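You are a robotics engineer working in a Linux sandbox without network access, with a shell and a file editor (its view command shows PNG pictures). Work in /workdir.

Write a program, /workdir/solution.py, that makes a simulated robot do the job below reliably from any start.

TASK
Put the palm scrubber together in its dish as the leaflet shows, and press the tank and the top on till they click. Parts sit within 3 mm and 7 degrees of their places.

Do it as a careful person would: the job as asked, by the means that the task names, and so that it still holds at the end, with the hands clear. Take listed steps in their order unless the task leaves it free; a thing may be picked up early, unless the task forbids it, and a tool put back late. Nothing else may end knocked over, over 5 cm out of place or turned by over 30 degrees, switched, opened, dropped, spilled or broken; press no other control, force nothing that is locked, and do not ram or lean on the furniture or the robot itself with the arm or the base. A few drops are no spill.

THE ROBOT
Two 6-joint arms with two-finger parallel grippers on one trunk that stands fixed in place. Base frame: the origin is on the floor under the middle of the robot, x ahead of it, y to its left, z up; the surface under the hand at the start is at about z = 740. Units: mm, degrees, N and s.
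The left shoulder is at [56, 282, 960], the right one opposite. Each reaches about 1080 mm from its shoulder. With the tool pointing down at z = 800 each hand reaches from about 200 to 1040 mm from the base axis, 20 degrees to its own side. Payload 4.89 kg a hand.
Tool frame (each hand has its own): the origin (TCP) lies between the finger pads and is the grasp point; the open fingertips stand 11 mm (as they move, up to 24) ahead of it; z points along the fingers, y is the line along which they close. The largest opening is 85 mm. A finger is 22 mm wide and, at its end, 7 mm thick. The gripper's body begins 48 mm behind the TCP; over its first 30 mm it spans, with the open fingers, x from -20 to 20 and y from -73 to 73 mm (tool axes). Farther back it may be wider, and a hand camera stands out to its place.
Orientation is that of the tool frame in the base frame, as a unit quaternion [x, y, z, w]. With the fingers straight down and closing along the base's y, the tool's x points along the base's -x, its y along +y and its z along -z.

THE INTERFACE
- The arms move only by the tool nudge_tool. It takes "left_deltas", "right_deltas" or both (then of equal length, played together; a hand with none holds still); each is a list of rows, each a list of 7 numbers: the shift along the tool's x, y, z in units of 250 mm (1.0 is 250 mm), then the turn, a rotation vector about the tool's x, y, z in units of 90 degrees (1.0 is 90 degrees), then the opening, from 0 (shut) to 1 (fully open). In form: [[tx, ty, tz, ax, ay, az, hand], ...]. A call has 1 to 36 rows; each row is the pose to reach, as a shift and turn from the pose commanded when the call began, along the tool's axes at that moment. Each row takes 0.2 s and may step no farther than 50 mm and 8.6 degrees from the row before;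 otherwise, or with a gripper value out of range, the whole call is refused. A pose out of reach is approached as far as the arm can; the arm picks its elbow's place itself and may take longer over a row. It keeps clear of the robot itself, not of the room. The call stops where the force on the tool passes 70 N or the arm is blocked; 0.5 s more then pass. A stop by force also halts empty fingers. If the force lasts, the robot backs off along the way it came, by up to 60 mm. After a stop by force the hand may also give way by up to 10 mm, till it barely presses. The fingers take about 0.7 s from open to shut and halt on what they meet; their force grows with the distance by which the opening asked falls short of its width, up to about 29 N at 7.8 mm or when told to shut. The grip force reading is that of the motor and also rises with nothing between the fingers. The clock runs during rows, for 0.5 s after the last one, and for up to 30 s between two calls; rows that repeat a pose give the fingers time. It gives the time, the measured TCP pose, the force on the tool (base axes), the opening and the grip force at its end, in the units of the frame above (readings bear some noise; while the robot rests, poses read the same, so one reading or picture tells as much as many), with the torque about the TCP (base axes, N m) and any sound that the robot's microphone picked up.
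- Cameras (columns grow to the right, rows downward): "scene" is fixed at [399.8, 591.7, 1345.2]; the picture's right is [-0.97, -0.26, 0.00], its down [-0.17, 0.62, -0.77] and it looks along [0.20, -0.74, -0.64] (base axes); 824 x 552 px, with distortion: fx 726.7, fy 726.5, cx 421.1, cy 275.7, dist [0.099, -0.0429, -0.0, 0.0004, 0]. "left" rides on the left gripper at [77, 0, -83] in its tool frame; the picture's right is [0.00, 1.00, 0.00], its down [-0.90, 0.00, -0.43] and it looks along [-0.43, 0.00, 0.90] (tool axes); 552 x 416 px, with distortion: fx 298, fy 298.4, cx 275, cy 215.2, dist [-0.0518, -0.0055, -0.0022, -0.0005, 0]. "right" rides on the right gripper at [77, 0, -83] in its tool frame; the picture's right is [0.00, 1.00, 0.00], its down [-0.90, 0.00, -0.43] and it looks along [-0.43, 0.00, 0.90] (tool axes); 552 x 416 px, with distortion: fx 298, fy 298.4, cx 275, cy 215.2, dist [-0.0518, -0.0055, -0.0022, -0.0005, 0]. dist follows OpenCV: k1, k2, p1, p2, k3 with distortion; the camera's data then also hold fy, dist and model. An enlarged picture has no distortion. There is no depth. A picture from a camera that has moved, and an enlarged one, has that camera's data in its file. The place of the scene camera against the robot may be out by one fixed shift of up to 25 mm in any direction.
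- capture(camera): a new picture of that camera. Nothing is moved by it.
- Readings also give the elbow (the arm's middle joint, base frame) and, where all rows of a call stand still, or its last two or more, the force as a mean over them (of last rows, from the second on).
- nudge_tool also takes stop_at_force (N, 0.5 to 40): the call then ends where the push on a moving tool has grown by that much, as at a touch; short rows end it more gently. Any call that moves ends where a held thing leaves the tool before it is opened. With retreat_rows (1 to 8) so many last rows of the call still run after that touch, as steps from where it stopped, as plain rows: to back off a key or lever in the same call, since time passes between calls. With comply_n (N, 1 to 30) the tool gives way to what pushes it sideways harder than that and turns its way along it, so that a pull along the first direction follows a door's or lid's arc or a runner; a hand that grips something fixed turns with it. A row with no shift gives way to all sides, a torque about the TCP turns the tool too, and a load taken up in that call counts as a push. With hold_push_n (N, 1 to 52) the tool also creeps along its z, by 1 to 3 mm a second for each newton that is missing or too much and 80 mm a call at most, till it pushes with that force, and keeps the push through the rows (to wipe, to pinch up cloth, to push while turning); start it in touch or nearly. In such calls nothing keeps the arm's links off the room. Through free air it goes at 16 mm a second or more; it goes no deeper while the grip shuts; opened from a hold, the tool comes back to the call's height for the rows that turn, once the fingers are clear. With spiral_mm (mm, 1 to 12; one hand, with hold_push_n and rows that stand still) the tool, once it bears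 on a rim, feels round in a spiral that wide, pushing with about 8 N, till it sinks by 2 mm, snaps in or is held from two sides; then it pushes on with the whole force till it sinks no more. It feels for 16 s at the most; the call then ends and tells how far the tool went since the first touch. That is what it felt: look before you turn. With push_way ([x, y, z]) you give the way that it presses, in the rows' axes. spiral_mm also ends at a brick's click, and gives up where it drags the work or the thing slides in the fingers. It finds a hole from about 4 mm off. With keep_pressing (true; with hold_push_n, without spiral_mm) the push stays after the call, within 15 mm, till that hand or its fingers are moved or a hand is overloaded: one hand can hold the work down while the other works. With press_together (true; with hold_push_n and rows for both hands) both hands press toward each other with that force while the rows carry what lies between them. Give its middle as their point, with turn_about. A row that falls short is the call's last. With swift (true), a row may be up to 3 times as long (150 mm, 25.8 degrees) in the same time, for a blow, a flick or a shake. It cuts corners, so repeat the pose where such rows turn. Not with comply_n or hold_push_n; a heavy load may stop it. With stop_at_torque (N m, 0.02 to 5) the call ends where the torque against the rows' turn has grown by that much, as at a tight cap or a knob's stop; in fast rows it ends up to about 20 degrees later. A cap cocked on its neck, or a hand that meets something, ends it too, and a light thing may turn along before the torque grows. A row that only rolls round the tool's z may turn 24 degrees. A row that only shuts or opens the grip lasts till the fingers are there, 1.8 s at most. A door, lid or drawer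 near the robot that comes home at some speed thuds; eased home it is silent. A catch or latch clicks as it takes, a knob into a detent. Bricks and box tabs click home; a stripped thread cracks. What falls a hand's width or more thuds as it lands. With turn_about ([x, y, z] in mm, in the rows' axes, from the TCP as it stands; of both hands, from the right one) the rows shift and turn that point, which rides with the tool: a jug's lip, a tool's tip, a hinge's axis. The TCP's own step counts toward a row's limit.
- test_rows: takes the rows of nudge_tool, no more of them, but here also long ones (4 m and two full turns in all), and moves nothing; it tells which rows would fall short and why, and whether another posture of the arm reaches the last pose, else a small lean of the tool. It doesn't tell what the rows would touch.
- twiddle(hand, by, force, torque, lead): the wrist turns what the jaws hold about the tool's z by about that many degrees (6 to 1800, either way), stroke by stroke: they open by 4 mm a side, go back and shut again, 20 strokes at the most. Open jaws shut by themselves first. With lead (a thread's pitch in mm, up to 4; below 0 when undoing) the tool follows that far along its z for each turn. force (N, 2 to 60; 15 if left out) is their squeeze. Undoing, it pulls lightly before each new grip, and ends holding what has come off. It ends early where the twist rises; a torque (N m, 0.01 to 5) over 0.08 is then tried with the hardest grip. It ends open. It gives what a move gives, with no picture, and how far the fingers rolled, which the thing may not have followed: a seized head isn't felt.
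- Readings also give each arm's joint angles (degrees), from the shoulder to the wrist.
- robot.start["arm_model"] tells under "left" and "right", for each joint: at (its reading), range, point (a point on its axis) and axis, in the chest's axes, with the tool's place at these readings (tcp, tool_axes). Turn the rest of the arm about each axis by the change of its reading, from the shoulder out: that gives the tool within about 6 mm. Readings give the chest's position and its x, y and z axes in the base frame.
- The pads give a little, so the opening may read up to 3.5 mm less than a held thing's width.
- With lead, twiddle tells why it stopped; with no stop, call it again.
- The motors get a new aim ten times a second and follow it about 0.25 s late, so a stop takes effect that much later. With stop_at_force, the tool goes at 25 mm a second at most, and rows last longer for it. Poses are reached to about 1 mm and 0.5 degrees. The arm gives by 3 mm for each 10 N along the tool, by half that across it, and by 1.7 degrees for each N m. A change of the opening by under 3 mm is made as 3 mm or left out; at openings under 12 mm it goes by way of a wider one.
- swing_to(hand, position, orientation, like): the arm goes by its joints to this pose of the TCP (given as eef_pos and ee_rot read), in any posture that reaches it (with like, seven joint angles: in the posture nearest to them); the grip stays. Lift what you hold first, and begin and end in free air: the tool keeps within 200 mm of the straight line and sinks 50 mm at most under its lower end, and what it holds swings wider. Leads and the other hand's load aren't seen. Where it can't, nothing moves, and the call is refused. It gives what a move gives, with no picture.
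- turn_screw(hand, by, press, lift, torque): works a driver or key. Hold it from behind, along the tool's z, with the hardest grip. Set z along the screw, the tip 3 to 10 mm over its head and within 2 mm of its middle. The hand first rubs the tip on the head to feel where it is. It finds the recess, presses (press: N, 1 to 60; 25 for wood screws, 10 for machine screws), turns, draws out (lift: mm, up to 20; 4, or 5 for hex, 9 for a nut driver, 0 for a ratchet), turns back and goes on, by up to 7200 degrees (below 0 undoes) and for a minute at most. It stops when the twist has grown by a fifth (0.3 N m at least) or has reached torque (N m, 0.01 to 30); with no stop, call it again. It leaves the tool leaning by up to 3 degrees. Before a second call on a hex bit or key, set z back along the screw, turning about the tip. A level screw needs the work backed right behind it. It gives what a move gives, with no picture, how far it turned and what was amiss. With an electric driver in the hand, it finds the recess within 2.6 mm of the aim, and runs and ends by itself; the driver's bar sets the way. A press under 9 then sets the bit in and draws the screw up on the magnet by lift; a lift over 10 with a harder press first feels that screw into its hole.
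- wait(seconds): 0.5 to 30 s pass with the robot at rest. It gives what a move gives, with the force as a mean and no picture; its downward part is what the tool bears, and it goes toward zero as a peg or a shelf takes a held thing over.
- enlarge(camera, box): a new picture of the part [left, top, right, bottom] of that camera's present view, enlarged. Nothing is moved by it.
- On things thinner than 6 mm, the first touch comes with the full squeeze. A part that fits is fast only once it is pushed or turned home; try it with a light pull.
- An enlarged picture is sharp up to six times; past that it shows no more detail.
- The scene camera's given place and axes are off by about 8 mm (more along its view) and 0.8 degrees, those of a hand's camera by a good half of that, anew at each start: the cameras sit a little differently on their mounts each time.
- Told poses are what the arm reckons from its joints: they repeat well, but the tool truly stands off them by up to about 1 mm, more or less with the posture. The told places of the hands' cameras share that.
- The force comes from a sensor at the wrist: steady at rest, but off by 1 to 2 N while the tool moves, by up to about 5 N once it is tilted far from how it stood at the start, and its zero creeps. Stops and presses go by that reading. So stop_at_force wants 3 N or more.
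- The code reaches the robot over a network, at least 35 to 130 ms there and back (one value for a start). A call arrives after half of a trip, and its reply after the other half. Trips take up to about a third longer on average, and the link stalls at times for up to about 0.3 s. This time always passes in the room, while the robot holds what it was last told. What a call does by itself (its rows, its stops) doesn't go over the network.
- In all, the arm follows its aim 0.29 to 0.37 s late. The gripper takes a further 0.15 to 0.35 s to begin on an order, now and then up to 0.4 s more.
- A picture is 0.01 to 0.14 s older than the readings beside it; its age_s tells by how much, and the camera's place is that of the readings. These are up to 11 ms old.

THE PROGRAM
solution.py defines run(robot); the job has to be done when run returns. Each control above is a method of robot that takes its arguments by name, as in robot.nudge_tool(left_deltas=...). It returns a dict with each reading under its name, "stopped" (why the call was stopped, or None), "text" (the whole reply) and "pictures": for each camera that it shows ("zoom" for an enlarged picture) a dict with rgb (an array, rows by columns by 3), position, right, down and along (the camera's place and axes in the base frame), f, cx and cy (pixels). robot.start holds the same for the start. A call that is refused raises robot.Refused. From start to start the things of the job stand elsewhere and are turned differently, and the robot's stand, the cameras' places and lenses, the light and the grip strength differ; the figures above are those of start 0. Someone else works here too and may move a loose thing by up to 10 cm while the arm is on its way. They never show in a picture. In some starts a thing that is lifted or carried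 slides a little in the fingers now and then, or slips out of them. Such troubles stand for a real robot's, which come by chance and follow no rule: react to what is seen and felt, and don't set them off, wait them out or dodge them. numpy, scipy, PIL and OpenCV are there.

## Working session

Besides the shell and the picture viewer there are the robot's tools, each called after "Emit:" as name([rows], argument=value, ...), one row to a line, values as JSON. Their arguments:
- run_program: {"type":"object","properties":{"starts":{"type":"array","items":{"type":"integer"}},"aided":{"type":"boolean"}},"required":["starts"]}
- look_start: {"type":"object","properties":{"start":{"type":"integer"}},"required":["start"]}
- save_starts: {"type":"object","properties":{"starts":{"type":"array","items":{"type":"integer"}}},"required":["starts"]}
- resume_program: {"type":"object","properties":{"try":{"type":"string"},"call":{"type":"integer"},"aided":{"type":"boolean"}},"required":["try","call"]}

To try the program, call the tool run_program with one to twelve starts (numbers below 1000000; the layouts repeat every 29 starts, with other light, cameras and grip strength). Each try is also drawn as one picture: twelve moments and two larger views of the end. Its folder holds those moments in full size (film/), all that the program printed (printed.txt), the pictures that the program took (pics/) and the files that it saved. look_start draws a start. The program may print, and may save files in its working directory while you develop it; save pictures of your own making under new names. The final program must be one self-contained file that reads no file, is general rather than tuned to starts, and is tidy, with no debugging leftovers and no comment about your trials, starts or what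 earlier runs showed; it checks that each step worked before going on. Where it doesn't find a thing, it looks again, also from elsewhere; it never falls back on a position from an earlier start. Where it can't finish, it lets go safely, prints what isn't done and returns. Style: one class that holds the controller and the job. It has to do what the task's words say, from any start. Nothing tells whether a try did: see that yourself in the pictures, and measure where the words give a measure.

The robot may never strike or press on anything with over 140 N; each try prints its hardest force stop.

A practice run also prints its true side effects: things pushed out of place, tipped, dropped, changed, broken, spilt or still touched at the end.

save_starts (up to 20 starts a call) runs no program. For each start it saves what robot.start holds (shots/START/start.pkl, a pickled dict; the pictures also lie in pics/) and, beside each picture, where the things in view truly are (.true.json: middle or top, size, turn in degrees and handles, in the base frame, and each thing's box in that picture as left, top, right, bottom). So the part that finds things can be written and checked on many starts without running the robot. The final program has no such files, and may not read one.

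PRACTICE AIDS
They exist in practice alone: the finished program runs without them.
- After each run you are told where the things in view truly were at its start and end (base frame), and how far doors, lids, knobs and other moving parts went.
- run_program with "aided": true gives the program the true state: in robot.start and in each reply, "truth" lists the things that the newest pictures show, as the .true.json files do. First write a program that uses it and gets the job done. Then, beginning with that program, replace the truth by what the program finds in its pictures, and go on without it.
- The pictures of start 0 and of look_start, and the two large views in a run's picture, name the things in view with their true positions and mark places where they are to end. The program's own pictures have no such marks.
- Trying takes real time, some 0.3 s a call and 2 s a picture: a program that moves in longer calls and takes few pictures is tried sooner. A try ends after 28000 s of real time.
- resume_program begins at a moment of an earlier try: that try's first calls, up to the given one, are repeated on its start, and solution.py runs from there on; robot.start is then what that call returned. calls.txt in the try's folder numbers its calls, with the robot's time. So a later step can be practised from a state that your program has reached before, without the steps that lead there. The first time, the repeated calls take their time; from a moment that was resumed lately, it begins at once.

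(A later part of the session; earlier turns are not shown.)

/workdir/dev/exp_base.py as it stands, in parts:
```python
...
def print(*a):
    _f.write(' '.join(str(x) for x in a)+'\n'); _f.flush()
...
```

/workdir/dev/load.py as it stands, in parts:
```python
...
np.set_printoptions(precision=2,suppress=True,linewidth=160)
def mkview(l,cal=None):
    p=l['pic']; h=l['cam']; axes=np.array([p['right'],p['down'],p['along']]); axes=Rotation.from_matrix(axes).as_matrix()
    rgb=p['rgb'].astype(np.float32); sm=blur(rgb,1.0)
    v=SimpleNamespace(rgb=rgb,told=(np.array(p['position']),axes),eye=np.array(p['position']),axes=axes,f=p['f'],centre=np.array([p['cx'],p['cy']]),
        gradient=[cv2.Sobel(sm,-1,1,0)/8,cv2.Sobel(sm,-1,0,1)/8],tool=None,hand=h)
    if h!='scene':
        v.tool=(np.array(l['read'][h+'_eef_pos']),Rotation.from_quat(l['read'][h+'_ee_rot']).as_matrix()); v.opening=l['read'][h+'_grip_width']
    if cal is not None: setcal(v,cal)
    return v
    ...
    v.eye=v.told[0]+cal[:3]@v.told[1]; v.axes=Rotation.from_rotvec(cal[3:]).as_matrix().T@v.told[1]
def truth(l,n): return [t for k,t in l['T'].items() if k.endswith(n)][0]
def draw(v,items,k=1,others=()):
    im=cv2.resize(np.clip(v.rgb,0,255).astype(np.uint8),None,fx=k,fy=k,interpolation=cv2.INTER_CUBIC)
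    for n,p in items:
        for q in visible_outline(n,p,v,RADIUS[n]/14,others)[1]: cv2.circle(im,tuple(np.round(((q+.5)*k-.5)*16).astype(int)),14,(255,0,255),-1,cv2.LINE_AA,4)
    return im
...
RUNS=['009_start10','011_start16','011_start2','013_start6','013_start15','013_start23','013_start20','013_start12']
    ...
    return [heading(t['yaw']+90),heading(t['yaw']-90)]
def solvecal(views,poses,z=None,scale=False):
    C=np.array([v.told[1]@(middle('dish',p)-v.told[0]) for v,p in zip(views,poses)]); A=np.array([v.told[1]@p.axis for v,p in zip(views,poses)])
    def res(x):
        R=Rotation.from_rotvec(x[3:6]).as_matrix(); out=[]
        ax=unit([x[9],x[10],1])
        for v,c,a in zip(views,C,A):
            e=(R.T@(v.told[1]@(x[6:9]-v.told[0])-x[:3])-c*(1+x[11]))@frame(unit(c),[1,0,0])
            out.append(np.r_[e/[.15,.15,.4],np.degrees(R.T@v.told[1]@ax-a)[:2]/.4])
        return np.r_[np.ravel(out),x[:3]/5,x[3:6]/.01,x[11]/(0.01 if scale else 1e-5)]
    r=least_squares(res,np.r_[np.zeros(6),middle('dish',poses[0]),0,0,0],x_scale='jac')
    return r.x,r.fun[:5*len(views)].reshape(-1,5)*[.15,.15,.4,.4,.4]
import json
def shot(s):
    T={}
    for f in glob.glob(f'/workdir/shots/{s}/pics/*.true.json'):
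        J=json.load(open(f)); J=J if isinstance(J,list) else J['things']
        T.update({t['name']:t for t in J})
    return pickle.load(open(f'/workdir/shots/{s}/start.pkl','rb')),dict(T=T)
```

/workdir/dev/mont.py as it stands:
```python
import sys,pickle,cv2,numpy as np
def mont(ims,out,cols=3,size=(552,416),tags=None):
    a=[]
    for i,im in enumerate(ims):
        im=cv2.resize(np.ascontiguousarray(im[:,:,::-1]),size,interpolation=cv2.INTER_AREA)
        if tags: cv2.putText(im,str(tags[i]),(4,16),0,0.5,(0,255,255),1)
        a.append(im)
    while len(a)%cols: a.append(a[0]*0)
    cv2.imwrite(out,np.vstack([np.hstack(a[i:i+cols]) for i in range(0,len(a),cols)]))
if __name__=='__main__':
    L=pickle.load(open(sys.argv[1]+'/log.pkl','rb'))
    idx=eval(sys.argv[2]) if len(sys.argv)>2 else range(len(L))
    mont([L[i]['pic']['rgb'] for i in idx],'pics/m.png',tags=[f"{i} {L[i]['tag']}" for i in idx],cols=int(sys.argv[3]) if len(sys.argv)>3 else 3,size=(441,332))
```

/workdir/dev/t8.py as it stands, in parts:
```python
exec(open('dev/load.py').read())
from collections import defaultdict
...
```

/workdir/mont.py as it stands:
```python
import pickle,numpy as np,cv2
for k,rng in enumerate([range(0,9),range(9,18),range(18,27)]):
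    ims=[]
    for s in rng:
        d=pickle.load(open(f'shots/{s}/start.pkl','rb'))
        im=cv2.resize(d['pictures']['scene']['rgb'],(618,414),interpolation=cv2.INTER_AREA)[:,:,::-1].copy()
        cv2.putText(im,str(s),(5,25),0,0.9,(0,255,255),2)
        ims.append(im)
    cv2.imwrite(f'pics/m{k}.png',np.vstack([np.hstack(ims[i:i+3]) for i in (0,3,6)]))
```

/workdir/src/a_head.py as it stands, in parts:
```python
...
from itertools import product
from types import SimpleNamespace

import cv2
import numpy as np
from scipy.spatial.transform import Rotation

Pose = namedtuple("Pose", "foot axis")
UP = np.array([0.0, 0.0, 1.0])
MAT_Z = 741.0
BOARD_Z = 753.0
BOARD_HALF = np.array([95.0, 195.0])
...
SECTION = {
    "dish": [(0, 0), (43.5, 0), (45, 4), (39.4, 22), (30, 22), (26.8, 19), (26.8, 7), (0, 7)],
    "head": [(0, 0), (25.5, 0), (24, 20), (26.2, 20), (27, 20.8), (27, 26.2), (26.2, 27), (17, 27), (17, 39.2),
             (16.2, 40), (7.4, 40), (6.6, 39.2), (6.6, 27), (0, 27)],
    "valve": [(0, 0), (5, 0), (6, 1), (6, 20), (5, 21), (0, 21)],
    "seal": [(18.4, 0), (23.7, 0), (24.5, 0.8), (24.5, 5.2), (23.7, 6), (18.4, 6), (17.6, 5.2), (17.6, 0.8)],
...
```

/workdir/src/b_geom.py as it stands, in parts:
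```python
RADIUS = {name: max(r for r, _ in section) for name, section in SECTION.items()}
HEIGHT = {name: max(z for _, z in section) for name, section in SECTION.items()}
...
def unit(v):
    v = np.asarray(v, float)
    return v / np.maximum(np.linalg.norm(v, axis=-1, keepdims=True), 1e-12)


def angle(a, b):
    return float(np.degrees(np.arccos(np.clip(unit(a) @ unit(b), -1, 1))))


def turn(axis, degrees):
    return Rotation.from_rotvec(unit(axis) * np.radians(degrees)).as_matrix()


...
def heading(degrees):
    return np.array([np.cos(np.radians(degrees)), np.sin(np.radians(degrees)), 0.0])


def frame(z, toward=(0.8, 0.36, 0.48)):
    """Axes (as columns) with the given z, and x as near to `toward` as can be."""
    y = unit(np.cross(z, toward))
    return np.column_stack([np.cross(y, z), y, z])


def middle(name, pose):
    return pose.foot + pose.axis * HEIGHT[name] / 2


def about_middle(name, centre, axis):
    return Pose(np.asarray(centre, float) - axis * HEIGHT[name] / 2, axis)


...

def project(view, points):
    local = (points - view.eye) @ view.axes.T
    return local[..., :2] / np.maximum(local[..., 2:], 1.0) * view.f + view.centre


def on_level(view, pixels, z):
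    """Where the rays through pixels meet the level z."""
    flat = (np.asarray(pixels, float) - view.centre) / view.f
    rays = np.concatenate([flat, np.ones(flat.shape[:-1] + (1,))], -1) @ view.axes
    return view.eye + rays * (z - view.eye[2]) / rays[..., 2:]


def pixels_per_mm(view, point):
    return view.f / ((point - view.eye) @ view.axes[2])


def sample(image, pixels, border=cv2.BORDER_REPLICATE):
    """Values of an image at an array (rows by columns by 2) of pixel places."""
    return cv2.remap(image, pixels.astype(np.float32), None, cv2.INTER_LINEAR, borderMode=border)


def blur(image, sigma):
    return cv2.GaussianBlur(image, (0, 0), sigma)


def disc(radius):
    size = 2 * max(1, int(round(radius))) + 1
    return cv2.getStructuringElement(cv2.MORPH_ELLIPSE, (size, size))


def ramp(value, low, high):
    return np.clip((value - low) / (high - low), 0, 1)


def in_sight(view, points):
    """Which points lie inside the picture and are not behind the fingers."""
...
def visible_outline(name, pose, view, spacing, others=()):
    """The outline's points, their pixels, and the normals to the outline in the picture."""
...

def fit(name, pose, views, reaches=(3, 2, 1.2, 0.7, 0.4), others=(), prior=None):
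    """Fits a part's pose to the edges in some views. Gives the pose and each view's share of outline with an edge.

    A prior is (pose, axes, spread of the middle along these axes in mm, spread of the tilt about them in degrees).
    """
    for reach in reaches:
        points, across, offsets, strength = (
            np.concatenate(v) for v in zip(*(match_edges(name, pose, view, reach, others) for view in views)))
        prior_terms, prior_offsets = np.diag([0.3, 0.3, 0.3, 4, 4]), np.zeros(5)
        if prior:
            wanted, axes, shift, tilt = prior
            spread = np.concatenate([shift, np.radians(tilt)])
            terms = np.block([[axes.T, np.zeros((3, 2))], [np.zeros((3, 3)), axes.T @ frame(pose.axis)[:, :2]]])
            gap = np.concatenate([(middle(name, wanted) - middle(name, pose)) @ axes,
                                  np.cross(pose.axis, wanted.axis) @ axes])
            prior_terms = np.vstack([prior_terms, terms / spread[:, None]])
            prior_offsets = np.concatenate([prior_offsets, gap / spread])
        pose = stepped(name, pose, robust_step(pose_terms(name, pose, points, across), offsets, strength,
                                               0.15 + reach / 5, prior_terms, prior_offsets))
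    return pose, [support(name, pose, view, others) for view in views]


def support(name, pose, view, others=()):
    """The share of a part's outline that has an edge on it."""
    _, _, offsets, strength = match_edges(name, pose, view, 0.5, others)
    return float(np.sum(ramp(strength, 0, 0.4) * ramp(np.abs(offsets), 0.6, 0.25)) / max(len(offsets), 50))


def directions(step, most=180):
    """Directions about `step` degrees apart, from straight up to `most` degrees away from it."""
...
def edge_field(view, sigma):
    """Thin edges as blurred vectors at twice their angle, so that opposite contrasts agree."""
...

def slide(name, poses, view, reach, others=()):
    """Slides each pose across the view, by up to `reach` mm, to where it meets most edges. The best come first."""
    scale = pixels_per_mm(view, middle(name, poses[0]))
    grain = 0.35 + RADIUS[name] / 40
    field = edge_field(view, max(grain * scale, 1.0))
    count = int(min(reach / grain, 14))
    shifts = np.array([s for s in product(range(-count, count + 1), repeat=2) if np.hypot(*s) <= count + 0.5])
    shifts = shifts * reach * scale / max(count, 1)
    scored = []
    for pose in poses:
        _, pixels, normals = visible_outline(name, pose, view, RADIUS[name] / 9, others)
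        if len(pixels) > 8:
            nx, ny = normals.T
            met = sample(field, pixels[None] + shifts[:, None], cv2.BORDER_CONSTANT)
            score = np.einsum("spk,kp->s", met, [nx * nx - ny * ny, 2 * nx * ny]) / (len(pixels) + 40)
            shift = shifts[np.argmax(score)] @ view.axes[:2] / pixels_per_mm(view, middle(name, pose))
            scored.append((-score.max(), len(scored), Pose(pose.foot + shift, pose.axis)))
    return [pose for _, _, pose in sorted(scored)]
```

View /workdir/pics/m.png

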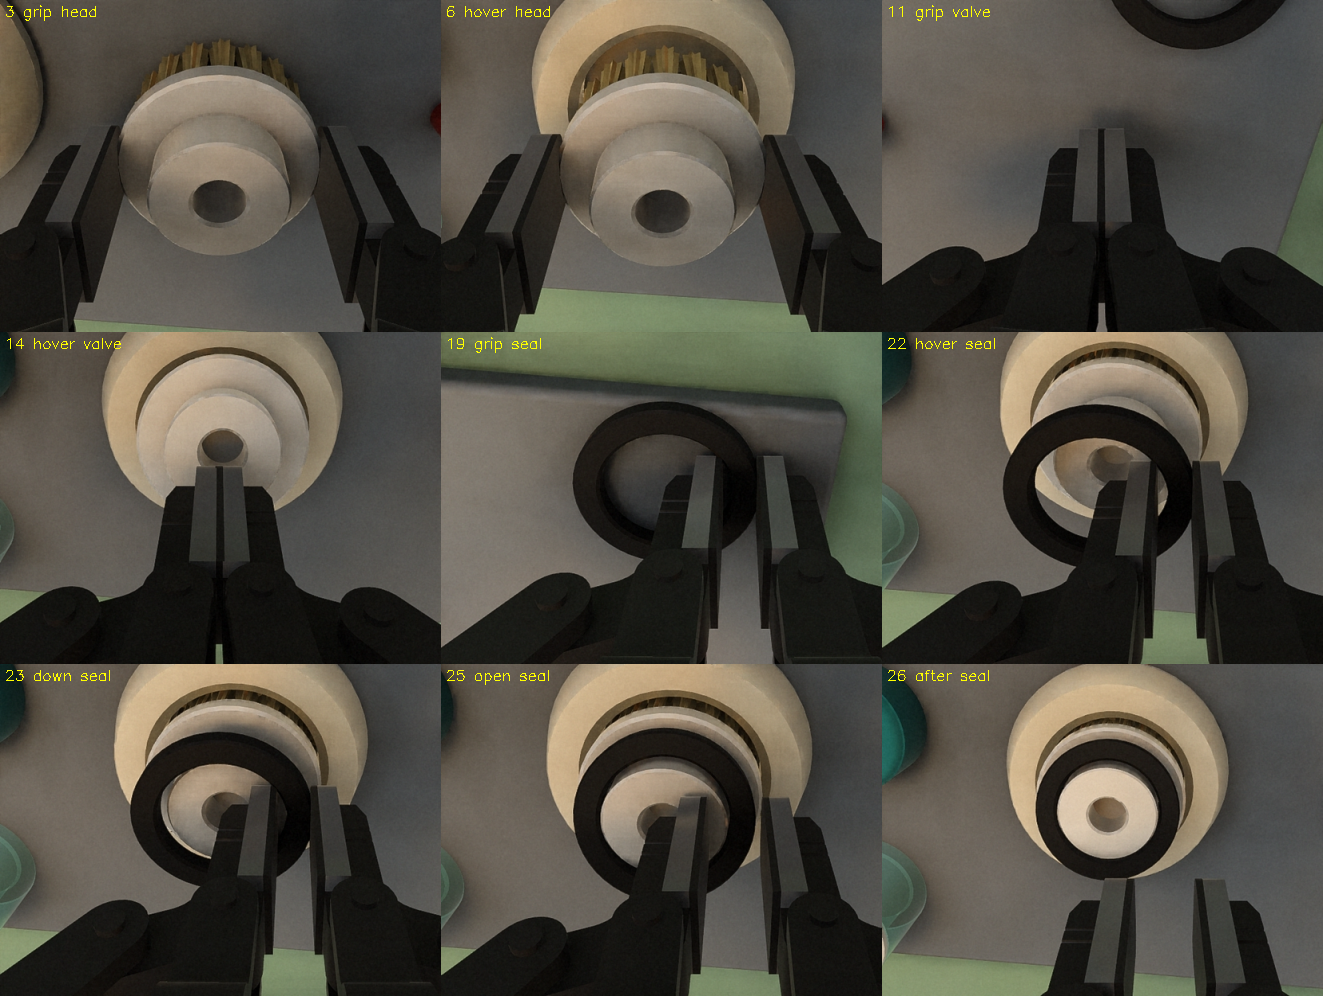

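```bash
cd /workdir && python3 - <<'EOF'
s=open('src/b_geom.py').read()
a=s.index('def slide(')
s=s[:a]+'''def slide(name, poses, view, reach, others=()):
    """Slides each pose across the view, by up to `reach` mm, to where it meets most edges. Gives scores and middles."""
    scale = pixels_per_mm(view, middle(name, poses[0]))
    grain = max(0.35 + RADIUS[name] / 40, reach / 20)
    field = edge_field(view, max(grain * scale, 1.0))
    count = int(reach / grain)
    shifts = grain * np.array([s for s in product(range(-count, count + 1), repeat=2) if np.hypot(*s) <= count + 0.5])
    scores, middles = np.zeros(len(poses)), np.array([middle(name, pose) for pose in poses])
    for i, pose in enumerate(poses):
        _, pixels, normals = visible_outline(name, pose, view, RADIUS[name] / 9, others)
        if len(pixels) > 8:
            nx, ny = normals.T
            met = sample(field, pixels[None] + scale * shifts[:, None], cv2.BORDER_CONSTANT)
            score = np.einsum("spk,kp->s", met, [nx * nx - ny * ny, 2 * nx * ny]) / (len(pixels) + 40)
            scores[i] = score.max()
            middles[i] += shifts[np.argmax(score)] @ view.axes[:2]
    return scores, middles


def search(name, poses, views, reach, others=(), prior=None):
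    """The best fit that starts within `reach` mm of one of some rough poses, and its support."""
    scores, middles = zip(*(slide(name, poses, view, reach, others) for view in views))
    fits = []
    for i in {0, *np.argsort(-sum(scores))[:5]}:
        rays = [unit(m[i] - view.eye) for m, view in zip(middles, views)]
        across = [np.eye(3) - 0.998 * np.outer(ray, ray) for ray in rays]
        centre = np.linalg.solve(sum(across), sum(a @ m[i] for a, m in zip(across, middles)))
        fits.append(fit(name, about_middle(name, centre, poses[i].axis), views, others, prior))
    return max(fits, key=lambda found: found[1])


def calibration(views, poses):
    """The shift and turn of a hand camera on its mount that make its sightings of the dish agree, and their misfits."""
    seen = [(view.axes @ (middle("dish", pose) - view.eye), view.axes @ pose.axis) for view, pose in zip(views, poses)]

    def misfits(x):
        rows = []
        for view, (centre, axis) in zip(views, seen):
            eye, axes = mounted(view.told, x[:6])
            shift = (axes @ (x[6:9] - eye) - centre * (1 + x[11])) @ frame(unit(centre))
            tilt = np.degrees(axes @ unit([x[9], x[10], 1]) - axis)[:2]
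            rows.append(np.concatenate([shift / [0.15, 0.15, 0.4], tilt / 0.4]))
        return np.array(rows)

    start = np.concatenate([np.zeros(6), middle("dish", poses[0]), poses[0].axis[:2], [0]])
    best = least_squares(lambda x: np.concatenate([misfits(x).ravel(), x[:3] / 5, x[3:6] / 0.01, x[11:] / 0.01]),
                         start, x_scale="jac").x
    return best[:6], np.abs(misfits(best)).max(1)
'''
s=s.replace('''def fit(name, pose, views, reaches=(3, 2, 1.2, 0.7, 0.4), others=(), prior=None):
    """Fits a part's pose to the edges in some views. Gives the pose and each view's share of outline with an edge.
''','''def fit(name, pose, views, others=(), prior=None):
    """Fits a part's pose to the edges in some views. Gives the pose and its support.
''').replace("for reach in reaches:","for reach in (min(3, RADIUS[name] / 5), min(2, RADIUS[name] / 6), 1.2, 0.7, 0.4, 0.4):")
s=s.replace("return pose, [support(name, pose, view, others) for view in views]","return pose, np.mean([support(name, pose, view, others) for view in views])")
s=s.replace('''def project(view, points):''','''def mounted(told, mount):
    """A camera's true place and axes (as rows), from the told ones and its shift and turn on the mount."""
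    eye, axes = told
    return eye + mount[:3] @ axes, Rotation.from_rotvec(mount[3:]).as_matrix().T @ axes


def make_view(rgb, eye, axes, f, centre, told=None, tool=None, opening=None):
    rgb = rgb.astype(np.float32)
    smooth = blur(rgb, 1.0)
    gradient = [cv2.Sobel(smooth, -1, 1, 0) / 8, cv2.Sobel(smooth, -1, 0, 1) / 8]
    return View(rgb, gradient, eye, axes, f, np.array(centre, float), told, tool, opening)


def picture_view(picture, mount=np.zeros(6), tool=None, opening=None):
    """The view of a picture that has no distortion."""
    axes = Rotation.from_matrix([picture[k] for k in ("right", "down", "along")]).as_matrix()
    told = np.array(picture["position"], float), axes
    return make_view(picture["rgb"], *mounted(told, mount), picture["f"], (picture["cx"], picture["cy"]),
                     told, tool, opening)


def project(view, points):''')
open('src/b_geom.py','w').write(s)
s=open('src/a_head.py').read()
s=s.replace("from types import SimpleNamespace\n","").replace("from scipy.spatial","from scipy.optimize import least_squares, minimize\nfrom scipy.spatial")
s=s.replace('Pose = namedtuple("Pose", "foot axis")\n','''Pose = namedtuple("Pose", "foot axis")
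View = namedtuple("View", "rgb gradient eye axes f centre told tool opening")
Table = namedtuple("Table", "board axes sides leaflet facing")
''')
s+='''REVERSIBLE = ("valve", "seal", "spring")
'''
open('src/a_head.py','w').write(s)
s=open('dev/load.py').read()
a=s.index('def mkview'); b=s.index('def truth')
s=s[:a]+'''def mkview(l,cal=np.zeros(6)):
    h=l['cam']
    if h=='scene': return picture_view(l['pic'])
    return picture_view(l['pic'],cal,(np.array(l['read'][h+'_eef_pos']),Rotation.from_quat(l['read'][h+'_ee_rot']).as_matrix()),l['read'][h+'_grip_width'])
'''+s[b:]
a=s.index('def solvecal'); b=s.index('import json')
s=s[:a]+s[b:]
open('dev/load.py','w').write(s)
EOF
cat > src/c_survey.py <<'EOF'


# ---------------------------------------------------------------- the table seen from above

def mosaic(views):
    """One view straight down, put together from views that share their eye."""
    axes, f, centre, size = np.array([[0.0, 1, 0], [1, 0, 0], [0, 0, -1]]), 900.0, (680, 180), (1360, 840)
    above = views[0]._replace(axes=axes, f=f, centre=np.array(centre))
    points = on_level(above, np.dstack(np.meshgrid(*map(np.arange, size))), BOARD_Z)
    rgb = np.zeros(points.shape)
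    for view in views:
        seen = in_sight(view._replace(tool=None), points)
        rgb[seen] = sample(view.rgb, project(view, points))[seen]
    return make_view(rgb, above.eye, axes, f, centre)


def tones(rgb):
    """The logarithms of green over red, of green over blue, and of green."""
    red, green, blue = np.moveaxis(np.log(rgb + 8), -1, 0)
    return np.stack([green - red, green - blue, green])


def mat_like(rgb):
    over_red, over_blue, light = tones(blur(rgb, 1.0))
    return (ramp(over_red + over_blue, 0.15, 0.27) * ramp(over_red, -0.04, 0.0)
            * ramp(over_red - over_blue, 0.15, 0.05) * ramp(light, 3.6, 4.0))


def grid(xs, ys):
    return np.stack(np.meshgrid(xs, ys, [0.0], indexing="ij"), -1)[:, :, 0]


def find_board(view):
    """The middle and axes of the grey board on the green mat, and how clearly it shows (0 to 1)."""
    green = mat_like(view.rgb)
    along_x, along_y = np.linspace(-1, 1, 20), np.linspace(-1, 1, 40)
    rim = np.vstack([*grid([-1, 1], along_y), *grid(along_x, [-1, 1])]) * [*BOARD_HALF, 0]
    out = np.vstack([*grid([-1, 1], 0 * along_y), *grid(0 * along_x, [-1, 1])])

    def contrast(centres, yaw, band):
        outside, inside = (
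            sample(green, project(view, centres[:, None] + (rim + side * out) @ turn(UP, yaw).T), cv2.BORDER_CONSTANT)
            for side in (band, -band))
        return np.mean(outside - inside, 1)

    centre, yaw = np.array([650.0, 0.0, BOARD_Z]), 0.0
    for count, step, turns in ((40, 8.0, 8), (5, 2.5, 4), (4, 0.8, 3)):
        span = np.arange(-count, count + 1) * step
        centres = centre + grid(span, span).reshape(-1, 3)
        yaws = yaw + np.arange(-turns, turns + 1) * step * 0.35
        scores = np.array([contrast(centres, a, step) + contrast(centres, a, 2 * step) for a in yaws]) / 2
        i, k = np.unravel_index(np.argmax(scores), scores.shape)
        centre, yaw = centres[k], yaws[i]
    return centre, turn(UP, yaw), float(contrast(centre[None], yaw, 6.0)[0])


def find_table(view):
    """The board, the mat's two sides and the foot line of the leaflet, or None."""
    board, axes, clearness = find_board(view)
    if clearness < 0.35:
        return None
    green = mat_like(view.rgb)
    under = np.array([*board[:2], MAT_Z])
    ys = np.arange(-320, 321, 2.0)
    on_mat = sample(green, project(view, under + grid(np.arange(-170, -100, 5.0), ys)), cv2.BORDER_CONSTANT).mean(0)
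    running = np.cumsum(on_mat - 0.3)
    sides = board[1] + ys[np.argmin(running[ys < 0])], board[1] + ys[ys > 0][np.argmax(running[ys > 0])]
    xs, lines = np.arange(90, 260, 1.0), []
    for yaw in np.arange(-15, 15.1, 0.5):
        points = under + grid(xs, np.arange(-160, 161, 4.0)) @ turn(UP, yaw).T
        share = sample(green, project(view, points), cv2.BORDER_CONSTANT).mean(1)
        fall = np.convolve(share, [-1, -1, -1, 0, 1, 1, 1], "valid")
        lines.append((fall.max(), xs[3 + np.argmax(fall)], yaw))
    _, distance, yaw = max(lines)
    return Table(board, axes, sides, under + heading(yaw) * distance, -heading(yaw))


def likeness(view, table):
    """For each part, a picture of how much its surroundings have that part's colour or grain."""
    tone = tones(blur(view.rgb, 1.0))
    spots = table.board + grid(np.arange(-80, 81, 8.0), np.arange(-180, 181, 8.0)) @ table.axes.T
    grey = np.median(tones(sample(view.rgb, project(view, spots))), (1, 2), keepdims=True)
    over_red, over_blue, light = (tone - grey).astype(np.float32)
    scale = pixels_per_mm(view, table.board)
    pale = ramp(light, 0.1, 0.3) * ramp(over_red, 0.1, 0.05)
    cream = pale * ramp(over_blue - over_red, 0.09, 0.17)
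    teal = ramp(over_red - over_blue, 0.05, 0.15)
    dark = ramp(light, -0.6, -0.9) * ramp(np.abs(over_red), 0.5, 0.3)
    grain = ramp(np.abs(light - cv2.medianBlur(cv2.medianBlur(blur(light, 1.5), 5), 5)), 0.03, 0.12)
    maps = {"dish": cream, "head": pale - cream, "tank": pale - cream + teal * ramp(over_red, 0.7, 0.5),
            "top": ramp(over_red, 0.5, 0.75), "seal": dark, "valve": ramp(over_red, -0.5, -0.9), "spring": grain}
    found = {}
    for name, image in maps.items():
        kernel = disc(RADIUS[name] * scale).astype(np.float32)
        found[name] = blur(cv2.filter2D(image, -1, kernel / kernel.sum()), 2 * scale)
    return found


def find_parts(view, table, names, known):
    """Poses of those of the named parts that show in a view from above. `known` parts are left out of the search."""
    maps = likeness(view, table)
    pixels = np.dstack(np.meshgrid(*(np.arange(0, n, 2) for n in view.rgb.shape[1::-1])))
    found = dict(known)
    for name in sorted(names, key=("dish", "top", "seal", "tank", "head", "valve", "spring").index):
        places = on_level(view, pixels, BOARD_Z - 4 + HEIGHT[name] / 2)
        free = (places - table.leaflet) @ table.facing > RADIUS[name] * 0.6
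        free &= (places[..., 1] > table.sides[0] - 15) & (places[..., 1] < table.sides[1] + 15)
        inside = (places[..., 1] > table.sides[0] + 5) & (places[..., 1] < table.sides[1] - 5)
        score = maps[name][::2, ::2] * np.where(inside, 1.0, 0.6)
        peaks = free & (score > 0.08) & (maps[name] >= cv2.dilate(maps[name], disc(4)) - 0.004)[::2, ::2]
        places, score = places[peaks], score[peaks]
        for other, pose in found.items():
            rays = unit(places - view.eye)
            gap = np.linalg.norm(np.cross(rays, middle(other, pose) - view.eye), axis=1)
            score[gap < RADIUS[other] + 3] = 0
        fits = []
        while len(fits) < 6 and score.any() and not any(share > SURE[name] + 0.2 for _, share in fits):
            place = places[np.argmax(score)]
            score[np.linalg.norm(places - place, axis=1) < RADIUS[name]] = 0
            guesses = [about_middle(name, place, axis) for axis in stances(name)]
            prior = guesses[0], np.eye(3), [50, 50, 3], [1e3] * 3
            fits.append(search(name, guesses, [crop(view, place, RADIUS[name] * 2.2 + 5)], 3 + RADIUS[name] / 2, (), prior))
        pose, share = max(fits, key=lambda f: f[1], default=(None, 0))
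        trace("find", name, np.round([f[1] for f in fits], 2))
        if share > SURE[name] - 0.05:
            found[name] = pose
    return found


def crop(view, point, half):
    """The part of a view within `half` mm of a point."""
    size = int(2 * half * pixels_per_mm(view, point))
    left, top = np.clip(project(view, point).astype(int) - size // 2, 0, np.array(view.rgb.shape[1::-1]) - size)
    rgb = view.rgb[top:top + size, left:left + size]
    return make_view(rgb, view.eye, view.axes, view.f, view.centre - (left, top))


def stances(name):
    """Axes to try for a part that may stand, lean or lie any way."""
    return directions(18, 90 if name in REVERSIBLE else 36 if name == "dish" else 180)
EOF
cat >> src/a_head.py <<'EOF'
# The share of its outline that has to show before a part counts as seen.
SURE = {"dish": 0.65, "head": 0.65, "valve": 0.65, "seal": 0.65, "tank": 0.6, "spring": 0.45, "top": 0.65}
def trace(*a): print(*a)
EOF
cat > dev/t2.py <<'EOF'
exec(open('dev/load.py').read())
cals={}
for d in RUNS:
    L=[l for l in pickle.load(open(f'runs/{d}/log.pkl','rb')) if l['tag']=='cal dish']
    V=[mkview(l) for l in L]
    P,S=zip(*[search('dish',[about_middle('dish',truth(l,'dish')['centre'],a) for a in stances('dish')],[v],20) for l,v in zip(L,V)])
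    x,r=calibration(V,P); cals[d]=(L[0]['cam'],x)
    print(d,'sup',np.array(S),'t',x[:3],'w',np.degrees(x[3:6]),r)
    for sub in ([0,1,2,3,4],[0,1,2,4,7],[0,1,2,3,4,5]):
        y,r=calibration([V[i] for i in sub],[P[i] for i in sub]); print('     ',(y-x)[:3],np.degrees(y-x)[3:],end='')
    print()
pickle.dump(cals,open('dev/cals.pkl','wb'))
EOF
python3 dev/t2.py
cat > dev/t9.py <<'EOF'
exec(open('dev/load.py').read())
cals=pickle.load(open('dev/cals.pkl','rb')); ims=[]
def trace(*a): print(*a[1:],end=' ')
for d in RUNS:
    L=[l for l in pickle.load(open(f'runs/{d}/log.pkl','rb')) if l['tag']=='tile']
    t0=time.time()
    m=mosaic([mkview(l,cals[d][1]) for l in L]); t1=time.time(); T=find_table(m); t2=time.time()
    b=truth(L[-1],'board'); lf=truth(L[-1],'leaflet')
    print(d,'board',T.board-b['centre'],'yaw %.1f'%(np.degrees(np.arctan2(T.axes[1,0],T.axes[0,0]))-90-b['yaw']),'sides',np.array(T.sides)-T.board[1],'leaf %.1f %.1f'%((T.leaflet-lf['centre'])@T.facing,angle(-T.facing,heading(lf['yaw']+90))))
    F=find_parts(m,T,list(SECTION),{})
    print('\n   ',[(n,(middle(n,p)-truth(L[-1],n)['centre']).round().astype(int).tolist(),round(angle(p.axis,UP)-truth(L[-1],n)['tilt'])) for n,p in F.items()],np.diff([t0,t1,t2,time.time()]))
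    ims.append(draw(m,F.items()))
    if d==RUNS[3]: lk=likeness(m,T)
mont(ims[:4]+[np.dstack([np.clip(lk[n]*400,0,255).astype(np.uint8)]*3) for n in ('spring','head')],'pics/m.png',2,(680,420))
EOF
python3 dev/t9.py
```

```text
009_start10 sup [0.96 0.96 0.95 0.97 0.95 0.98 0.97 0.93] t [-7.51  7.39 -3.69] w [ 0.65 -0.65 -0.12] [0.73 1.03 0.85 0.91 0.76 2.36 1.01 1.34]
      [ 0.14 -1.14 -0.26] [-0.27 -0.03 -0.01]      [ 0.04 -2.66  5.65] [ 0.03 -0.   -0.01]      [ 0.11 -2.09 -0.07] [-0.48 -0.02 -0.01]
011_start16 sup [0.97 0.95 0.93 0.96 0.91 0.97 0.94 0.93] t [-0.26  3.22  1.94] w [-0.32 -0.03 -0.13] [0.76 0.89 0.63 1.36 0.6  0.76 1.26 0.94]
      [-0.05  0.94 -0.49] [ 0.17  0.01 -0.  ]      [-0.01  0.15 -0.2 ] [ 0.01  0.01 -0.01]      [-0.02  0.02 -0.17] [-0.02  0.   -0.01]
011_start2 sup [0.96 0.96 0.94 0.96 0.9  0.97 0.97 0.93] t [-0.4   3.64  3.96] w [ 0.3   0.1  -0.16] [1.14 0.65 0.44 0.91 0.38 2.05 1.78 0.92]
      [ 0.38 -0.5   0.37] [-0.08 -0.09 -0.06]      [-0.12  0.9  -1.89] [-0.    0.02 -0.01]      [ 0.29 -0.29 -0.04] [-0.08 -0.07 -0.03]
013_start6 sup [0.48 0.94 0.96 0.95 0.95 0.95 0.96 0.96] t [11.3  -2.09  4.78] w [-1.19 -0.78 -0.15] [16.88  5.9   2.81  3.5   3.59  2.77  2.92  3.33]
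      [ 2.77  4.59 -0.23] [ 1.08 -0.66 -0.33]      [-0.08  3.71 -7.95] [ 0.   -0.01  0.  ]      [ 2.52  3.5  -0.76] [ 0.75 -0.59 -0.27]
013_start15 sup [0.96 0.95 0.95 0.93 0.95 0.98 0.97 0.94] t [ 6.23 -2.81 -1.75] w [ 0.14  0.02 -0.14] [0.3  0.35 0.3  1.68 0.44 0.79 0.77 0.93]
      [-0.13 -0.09 -0.  ] [-0.02  0.03 -0.01]      [-0.03  0.02 -0.01] [ 0.01  0.01 -0.02]      [-0.16 -0.08 -0.13] [-0.03  0.04  0.  ]
013_start23 sup [0.97 0.96 0.92 0.93 0.95 0.98 0.94 0.96] t [ 2.13 -6.56 -2.72] w [-0.07  0.21  0.01] [0.92 0.47 0.98 0.51 0.85 1.73 0.82 1.31]
      [ 0.14  0.92 -0.24] [ 0.2  -0.03 -0.04]      [-0.14  0.08 -0.19] [ 0.    0.03 -0.01]      [ 0.1   0.36 -0.26] [ 0.05 -0.03 -0.03]
013_start20 sup [0.95 0.96 0.95 0.97 0.94 0.96 0.96 0.92] t [0.57 4.25 1.53] w [-0.21  0.29 -0.59] [1.44 1.34 1.47 1.42 0.9  1.31 1.97 0.8 ]
      [ 0.1  -0.66  0.62] [-0.09 -0.01 -0.01]      [ 0.04 -0.98  2.11] [-0.  0. -0.]      [ 0.05 -0.4   0.36] [-0.07 -0.    0.01]
013_start12 sup [0.95 0.96 0.93 0.95 0.95 0.96 0.96 0.94] t [ 6.98 -1.34 -4.36] w [-0.47  0.21 -0.01] [0.77 0.58 1.38 1.08 1.32 1.21 0.99 1.15]
      [ 0.04  0.78 -0.19] [ 0.17 -0.01 -0.03]      [-0.07 -1.69  3.49] [ 0.    0.01 -0.02]      [ 0.02  0.55 -0.27] [ 0.1  -0.01 -0.02]
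009_start10 board [-0.3  0.2  6. ] yaw 0.3 sides [-208.  234.] leaf 92.8 0.0
dish [0.96] top [0.87] seal [0.99] tank [0.54 0.81] head [0.93] valve [1.] spring [0.43 0.39 0.35 0.36 0.36 0.36] 
    [('dish', [0, 1, 3], 0), ('top', [1, 1, 1], 1), ('seal', [0, 1, 2], 1), ('tank', [1, 1, 2], 1), ('head', [1, 1, 1], 0), ('valve', [6, 5, -10], 2), ('spring', [1, -1, 7], -17)] [0.71 2.18 3.74]
011_start16 board [-0.5  0.1  6. ] yaw 0.0 sides [-222.  220.] leaf 93.1 0.5
dish [0.92] top [0.91] seal [0.99] tank [0.86] head [0.89] valve [0.94] spring [0.95] 
    [('dish', [0, 0, 2], 0), ('top', [0, 0, 1], 0), ('seal', [0, 0, 1], 0), ('tank', [-1, 1, 3], 0), ('head', [0, 1, 0], 0), ('valve', [0, 3, -6], 1), ('spring', [-90, 225, -4], 79)] [0.62 2.14 2.18]
011_start2 board [-2.3  0.2  6. ] yaw -0.3 sides [-214.  226.] leaf 95.2 0.0
dish [0.96] top [0.92] seal [1.] tank [0.74 0.78 0.25 0.32 0.27 0.34] head [0.88] valve [0.98] spring [0.5  0.44 0.61 0.36 0.69] 
    [('dish', [-1, 1, 1], 0), ('top', [0, 0, 0], 0), ('seal', [-1, 0, 1], 0), ('tank', [-1, 0, 1], 0), ('head', [0, 1, -1], 0), ('valve', [3, 4, -11], 1), ('spring', [-127, 105, 8], -88)] [0.62 2.07 5.03]
013_start6 board [ 2.3 -1.6  6. ] yaw -0.0 sides [-224.  220.] leaf 89.4 0.0
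dish [0.93] top [0.9] seal [0.61 0.62 0.62 0.61 0.62 0.62] tank [0.66 0.78 0.8 ] head [0.92] valve [0.96] spring [0.71] 
    [('dish', [1, -1, 4], 0), ('top', [1, -2, 3], 0), ('seal', [-176, -154, -4], 80), ('tank', [-298, 273, -4], 81), ('head', [2, -2, 4], 1), ('valve', [-1, -5, -2], -1), ('spring', [4, -4, 0], 1)] [0.6  2.13 3.77]
013_start15 board [-1.3 -0.5  6. ] yaw 0.0 sides [-220.  220.] leaf 94.2 0.0
dish [0.93] top [0.96] seal [1.] tank [0.82] head [0.83 0.88] valve [0.94] spring [0.54 0.72] 
    [('dish', [-1, 0, 2], 0), ('top', [0, 0, -1], -1), ('seal', [-1, 0, -1], 0), ('tank', [-1, -1, 2], 1), ('head', [-334, 17, 1], 63), ('valve', [0, -3, -8], 1), ('spring', [-83, -47, 8], -10)] [0.6  2.11 2.7 ]
013_start23 board [-0.5  0.8  6. ] yaw -0.1 sides [-224.  216.] leaf 93.4 0.5
dish [0.92] top [0.91] seal [0.99] tank [0.86] head [0.88] valve [0.95] spring [0.92] 
    [('dish', [0, -1, 3], 1), ('top', [0, -1, 0], 0), ('seal', [0, 0, 2], 0), ('tank', [-2, 0, 3], -1), ('head', [0, 0, 1], 1), ('valve', [1, -2, -6], 0), ('spring', [-216, 7, -4], 20)] [0.58 2.2  2.05]
013_start20 board [-1.8  2.5  6. ] yaw 0.1 sides [-220.  220.] leaf 94.9 0.5
dish [0.91] top [0.9] seal [1.] tank [0.23 0.5  0.35 0.81] head [0.83 0.4  0.79 0.76 0.56 0.78] valve [0.91] spring [0.87] 
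    [('dish', [-1, 3, 2], 0), ('top', [-1, 3, -1], 0), ('seal', [-1, 3, 0], 1), ('tank', [-295, 342, -4], 81), ('head', [-1, 3, 0], 1), ('valve', [-1, 4, -5], 5), ('spring', [-120, -85, 8], 16)] [0.57 2.   4.53]
013_start12 board [-1.5  1.4  6. ] yaw -0.4 sides [-224.  216.] leaf 93.8 0.0
dish [0.9] top [0.94] seal [0.96] tank [0.41 0.8 ] head [0.86] valve [0.95] spring [0.81] 
    [('dish', [-1, 1, 2], 0), ('top', [-1, 0, -1], 0), ('seal', [0, 1, 0], 0), ('tank', [-1, 1, 1], 0), ('head', [0, 1, 1], -1), ('valve', [8, -1, -13], 21), ('spring', [-225, -12, -4], 103)] [0.57 2.19 2.43]
```

View /workdir/pics/m.png

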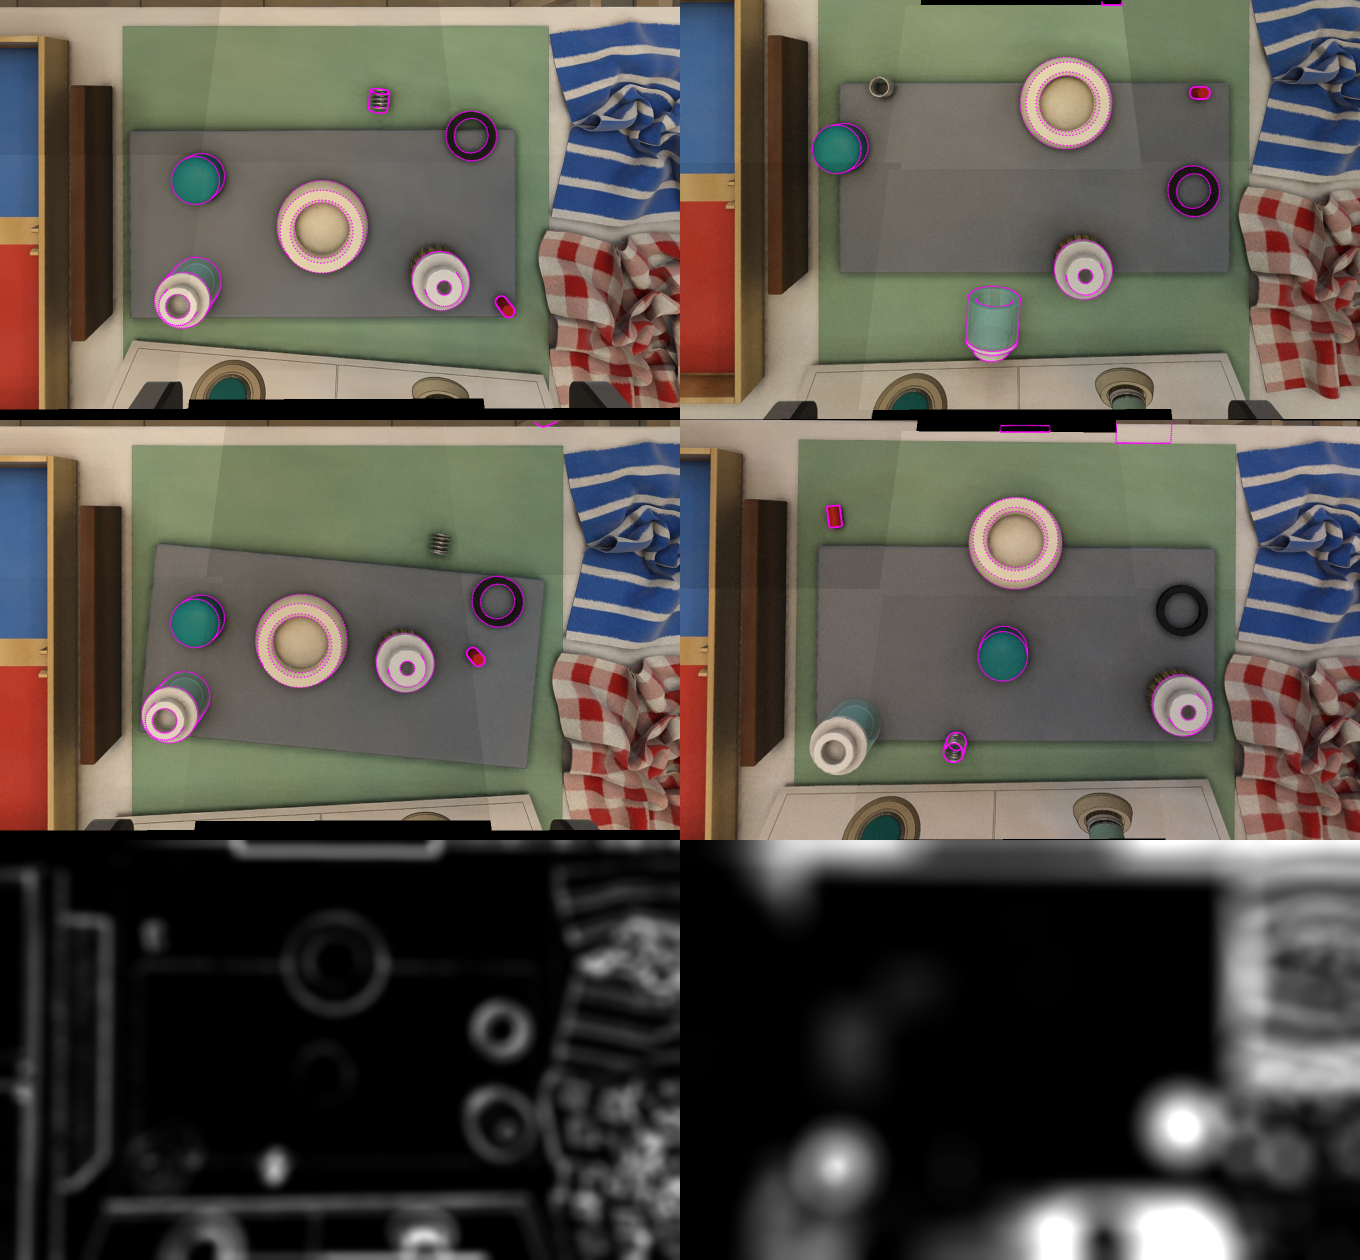

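```bash
cd /workdir && python3 - <<'EOF'
s=open('src/c_survey.py').read()
s=s.replace('''    rgb = np.zeros(points.shape)
    for view in views:
        seen = in_sight(view._replace(tool=None), points)
        rgb[seen] = sample(view.rgb, project(view, points))[seen]
    return make_view(rgb, above.eye, axes, f, centre)
''','''    rgb, covered = np.zeros(points.shape), np.zeros(points.shape[:2], bool)
    for view in views:
        tile, seen = sample(view.rgb, project(view, points)), in_sight(view._replace(tool=None), points)
        shared = seen & covered
        exposure = np.median((rgb[shared] + 1) / (tile[shared] + 1), 0) if shared.any() else 1
        rgb[seen & ~covered] = tile[seen & ~covered] * exposure
        covered |= seen
    return make_view(rgb, above.eye, axes, f, centre)
''')
a=s.index("    ys = np.arange(-320"); b=s.index("    xs, lines =")
s=s[:a]+'''    xs, ys = np.arange(-260, -99, 2.0), np.arange(-320, 321, 2.0)
    on_mat = sample(green, project(view, under + grid(xs, ys)), cv2.BORDER_CONSTANT)
    across, ahead = np.cumsum(on_mat[-30:].mean(0) - 0.3), np.cumsum(on_mat.mean(1) - 0.2)
    mat = under[[0, 1, 1]] + [xs[np.argmin(ahead)], ys[np.argmin(across[ys < 0])], ys[ys > 0][np.argmax(across[ys > 0])]]
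'''+s[b:]
s=s.replace("Table(board, axes, sides, under","Table(board, axes, *mat, under").replace("the mat's two sides","the mat's edges")
a=s.index("        free &= (places"); b=s.index("        peaks =")
s=s[:a]+'''        inside = np.min([places[..., 0] - table.near, places[..., 1] - table.right, table.left - places[..., 1]], 0)
        free &= inside > -10
        score = maps[name][::2, ::2] * (0.5 + 0.5 * ramp(inside, 0, 15))
'''+s[b:]
a=s.index("        fits = []"); b=s.index("    return found\n\n\ndef crop")
s=s[:a]+'''        fits = []
        while len(fits) < 5 and score.any() and not any(share > SURE[name] + 0.2 for _, share, _ in fits):
            place, likely = places[np.argmax(score)], score.max()
            score[np.linalg.norm(places - place, axis=1) < RADIUS[name]] = 0
            guesses = [about_middle(name, place, axis) for axis in stances(name)]
            near, prior = crop(view, place, RADIUS[name] * 2.2 + 5), (guesses[0], np.eye(3), [50, 50, 2], [1e3] * 3)
            fits.append((*search(name, guesses, [near], 3 + RADIUS[name] / 2, prior=prior), likely))
        trace("find", name, np.round([f[1:] for f in fits], 2).tolist())
        pose, share, _ = max(fits, key=lambda f: f[1] + min(f[2], 0.4), default=(None, 0, 0))
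        if share > SURE[name] - 0.1:
            found[name] = pose
'''+s[b:]
s=s.replace('''    left, top = np.clip(project(view, point).astype(int) - size // 2, 0, np.array(view.rgb.shape[1::-1]) - size)
    rgb = view.rgb[top:top + size, left:left + size]
    return make_view(rgb, view.eye, view.axes, view.f, view.centre - (left, top))''','''    corner = np.round(project(view, point)) - size // 2
    rgb = sample(view.rgb, corner + np.dstack(np.meshgrid(range(size), range(size))))
    return make_view(rgb, view.eye, view.axes, view.f, view.centre - corner)''')
open('src/c_survey.py','w').write(s)
s=open('src/a_head.py').read()
s=s.replace('"board axes sides leaflet facing"','"board axes near right left leaflet facing"')
s=s.replace('"valve": [(0, 0), (5, 0), (6, 1), (6, 20), (5, 21), (0, 21)]','"valve": [(0, 0), (5, 0), (5.85, 0.9), (5.85, 20.1), (5, 21), (0, 21)]')
open('src/a_head.py','w').write(s)
EOF
sed -i 's/    x,r=calibration(V,P)/    V,P=zip(*[(v,p) for v,p,s in zip(V,P,S) if s>.7]); x,r=calibration(V,P)/; /for sub in/,/print()/d' dev/t2.py; python3 dev/t2.py | grep start6; python3 dev/t9.py | grep -v board
```

```text
013_start6 sup [0.48 0.94 0.96 0.95 0.95 0.95 0.96 0.96] t [ 8.82 -0.92  8.48] w [-0.75 -0.12 -0.46] [0.32 1.08 0.9  0.88 1.8  0.34 1.4 ]Traceback (most recent call last):
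  File "/workdir/dev/t9.py", line 9, in <module>
    print(d,'board',T.board-b['centre'],'yaw %.1f'%(np.degrees(np.arctan2(T.axes[1,0],T.axes[0,0]))-90-b['yaw']),'sides',np.array(T.sides)-T.board[1],'leaf %.1f %.1f'%((T.leaflet-lf['centre'])@T.facing,angle(-T.facing,heading(lf['yaw']+90))))
                                                                                                                                  ^^^^^^^
AttributeError: 'Table' object has no attribute 'sides'
```

```bash
cd /workdir && python3 - <<'EOF'
exec(open('dev/load.py').read())
cals=pickle.load(open('dev/cals.pkl','rb')); ims=[]
for d in ['013_start6','013_start20']:
    A=pickle.load(open(f'runs/{d}/log.pkl','rb'))
    L=[l for l in A if l['tag']=='look valve']; V=[mkview(l,cals[d][1]) for l in L]
    p,s=search('valve',[about_middle('valve',truth(L[0],'valve')['centre'],a) for a in stances('valve')],V,10); print(p,s)
    for v in V:
        c=project(v,middle('valve',p)); ims.append(cv2.resize(cv2.getRectSubPix(v.rgb,(130,130),tuple(c)),None,fx=3,fy=3,interpolation=cv2.INTER_CUBIC).clip(0,255).astype(np.uint8))
    ims.append([l for l in A if l['tag']=='cal dish'][0]['pic']['rgb'])
mont(ims,'pics/m.png',3,(390,390))
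st,T=shot(0)
for h in ('left','right'): print(st['arm_model'][h])
print([shot(s)[0]['chest position'] for s in range(8)])
EOF
```

```text
Pose(foot=array([ 461.11, -161.56,  748.05]), axis=array([0.99, 0.15, 0.  ])) 0.9943328156869916
Pose(foot=array([491.42,   2.68, 747.56]), axis=array([-1.  , -0.01,  0.  ])) 0.9914759478446992
{'at': [1.69, 20.08, 0.0, 79.99, 100.16, 90.03, 1.76], 'range': [[-170.0, 170.0], [-95.0, 112.0], [0.0, 0.0], [2.0, 164.0], [-66.0, 273.0], [-170.0, 170.0], [-175.0, 175.0]], 'point': [[60.0, 420.0, 0.0], [55.9, 282.1, 0.0], [55.9, 282.1, 0.0], [205.7, 408.7, 399.2], [591.5, 397.3, 330.6], [587.7, 270.4, 330.6], [687.8, 267.5, 230.8]], 'axis': [[0.0, 0.0, -1.0], [0.0295, 0.9996, 0.0], [0.0, 0.0, 0.0], [0.0295, 0.9996, 0.0], [-0.0295, -0.9996, 0.0], [0.9996, -0.0295, 0.0017], [-0.0017, -0.0005, 1.0]], 'slides': [False, False, False, False, False, False, False], 'tcp': [688.1, 267.5, 88.7], 'tool_axes': [[-1.0, -0.0012, -0.0017], [-0.0012, 1.0, 0.0005], [0.0017, 0.0005, -1.0]]}
{'at': [-2.49, 2.89, 0.0, 95.6, 98.47, 89.99, -2.5], 'range': [[-170.0, 170.0], [-95.0, 112.0], [0.0, 0.0], [2.0, 164.0], [-66.0, 273.0], [-170.0, 170.0], [-175.0, 175.0]], 'point': [[60.0, -420.0, 0.0], [66.0, -282.1, 0.0], [66.0, -282.1, 0.0], [81.7, -413.9, 424.5], [469.1, -430.8, 366.5], [474.6, -303.9, 366.5], [574.5, -308.3, 266.5]], 'axis': [[0.0, 0.0, 1.0], [0.0435, 0.9991, 0.0], [0.0, 0.0, 0.0], [0.0435, 0.9991, 0.0], [-0.0435, -0.9991, 0.0], [-0.9991, 0.0435, 0.0004], [-0.0004, 0.0001, -1.0]], 'slides': [False, False, False, False, False, False, False], 'tcp': [574.4, -308.2, 124.4], 'tool_axes': [[-1.0, -0.0002, 0.0004], [-0.0002, 1.0, 0.0001], [-0.0004, 0.0001, -1.0]]}
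[[-0.0, 0.1, 959.9], [-0.1, -0.2, 959.7], [0.0, 0.1, 959.9], [0.0, 0.2, 959.9], [0.1, 0.0, 959.8], [0.1, 0.0, 960.0], [0.0, -0.2, 960.0], [0.1, -0.0, 960.0]]
```

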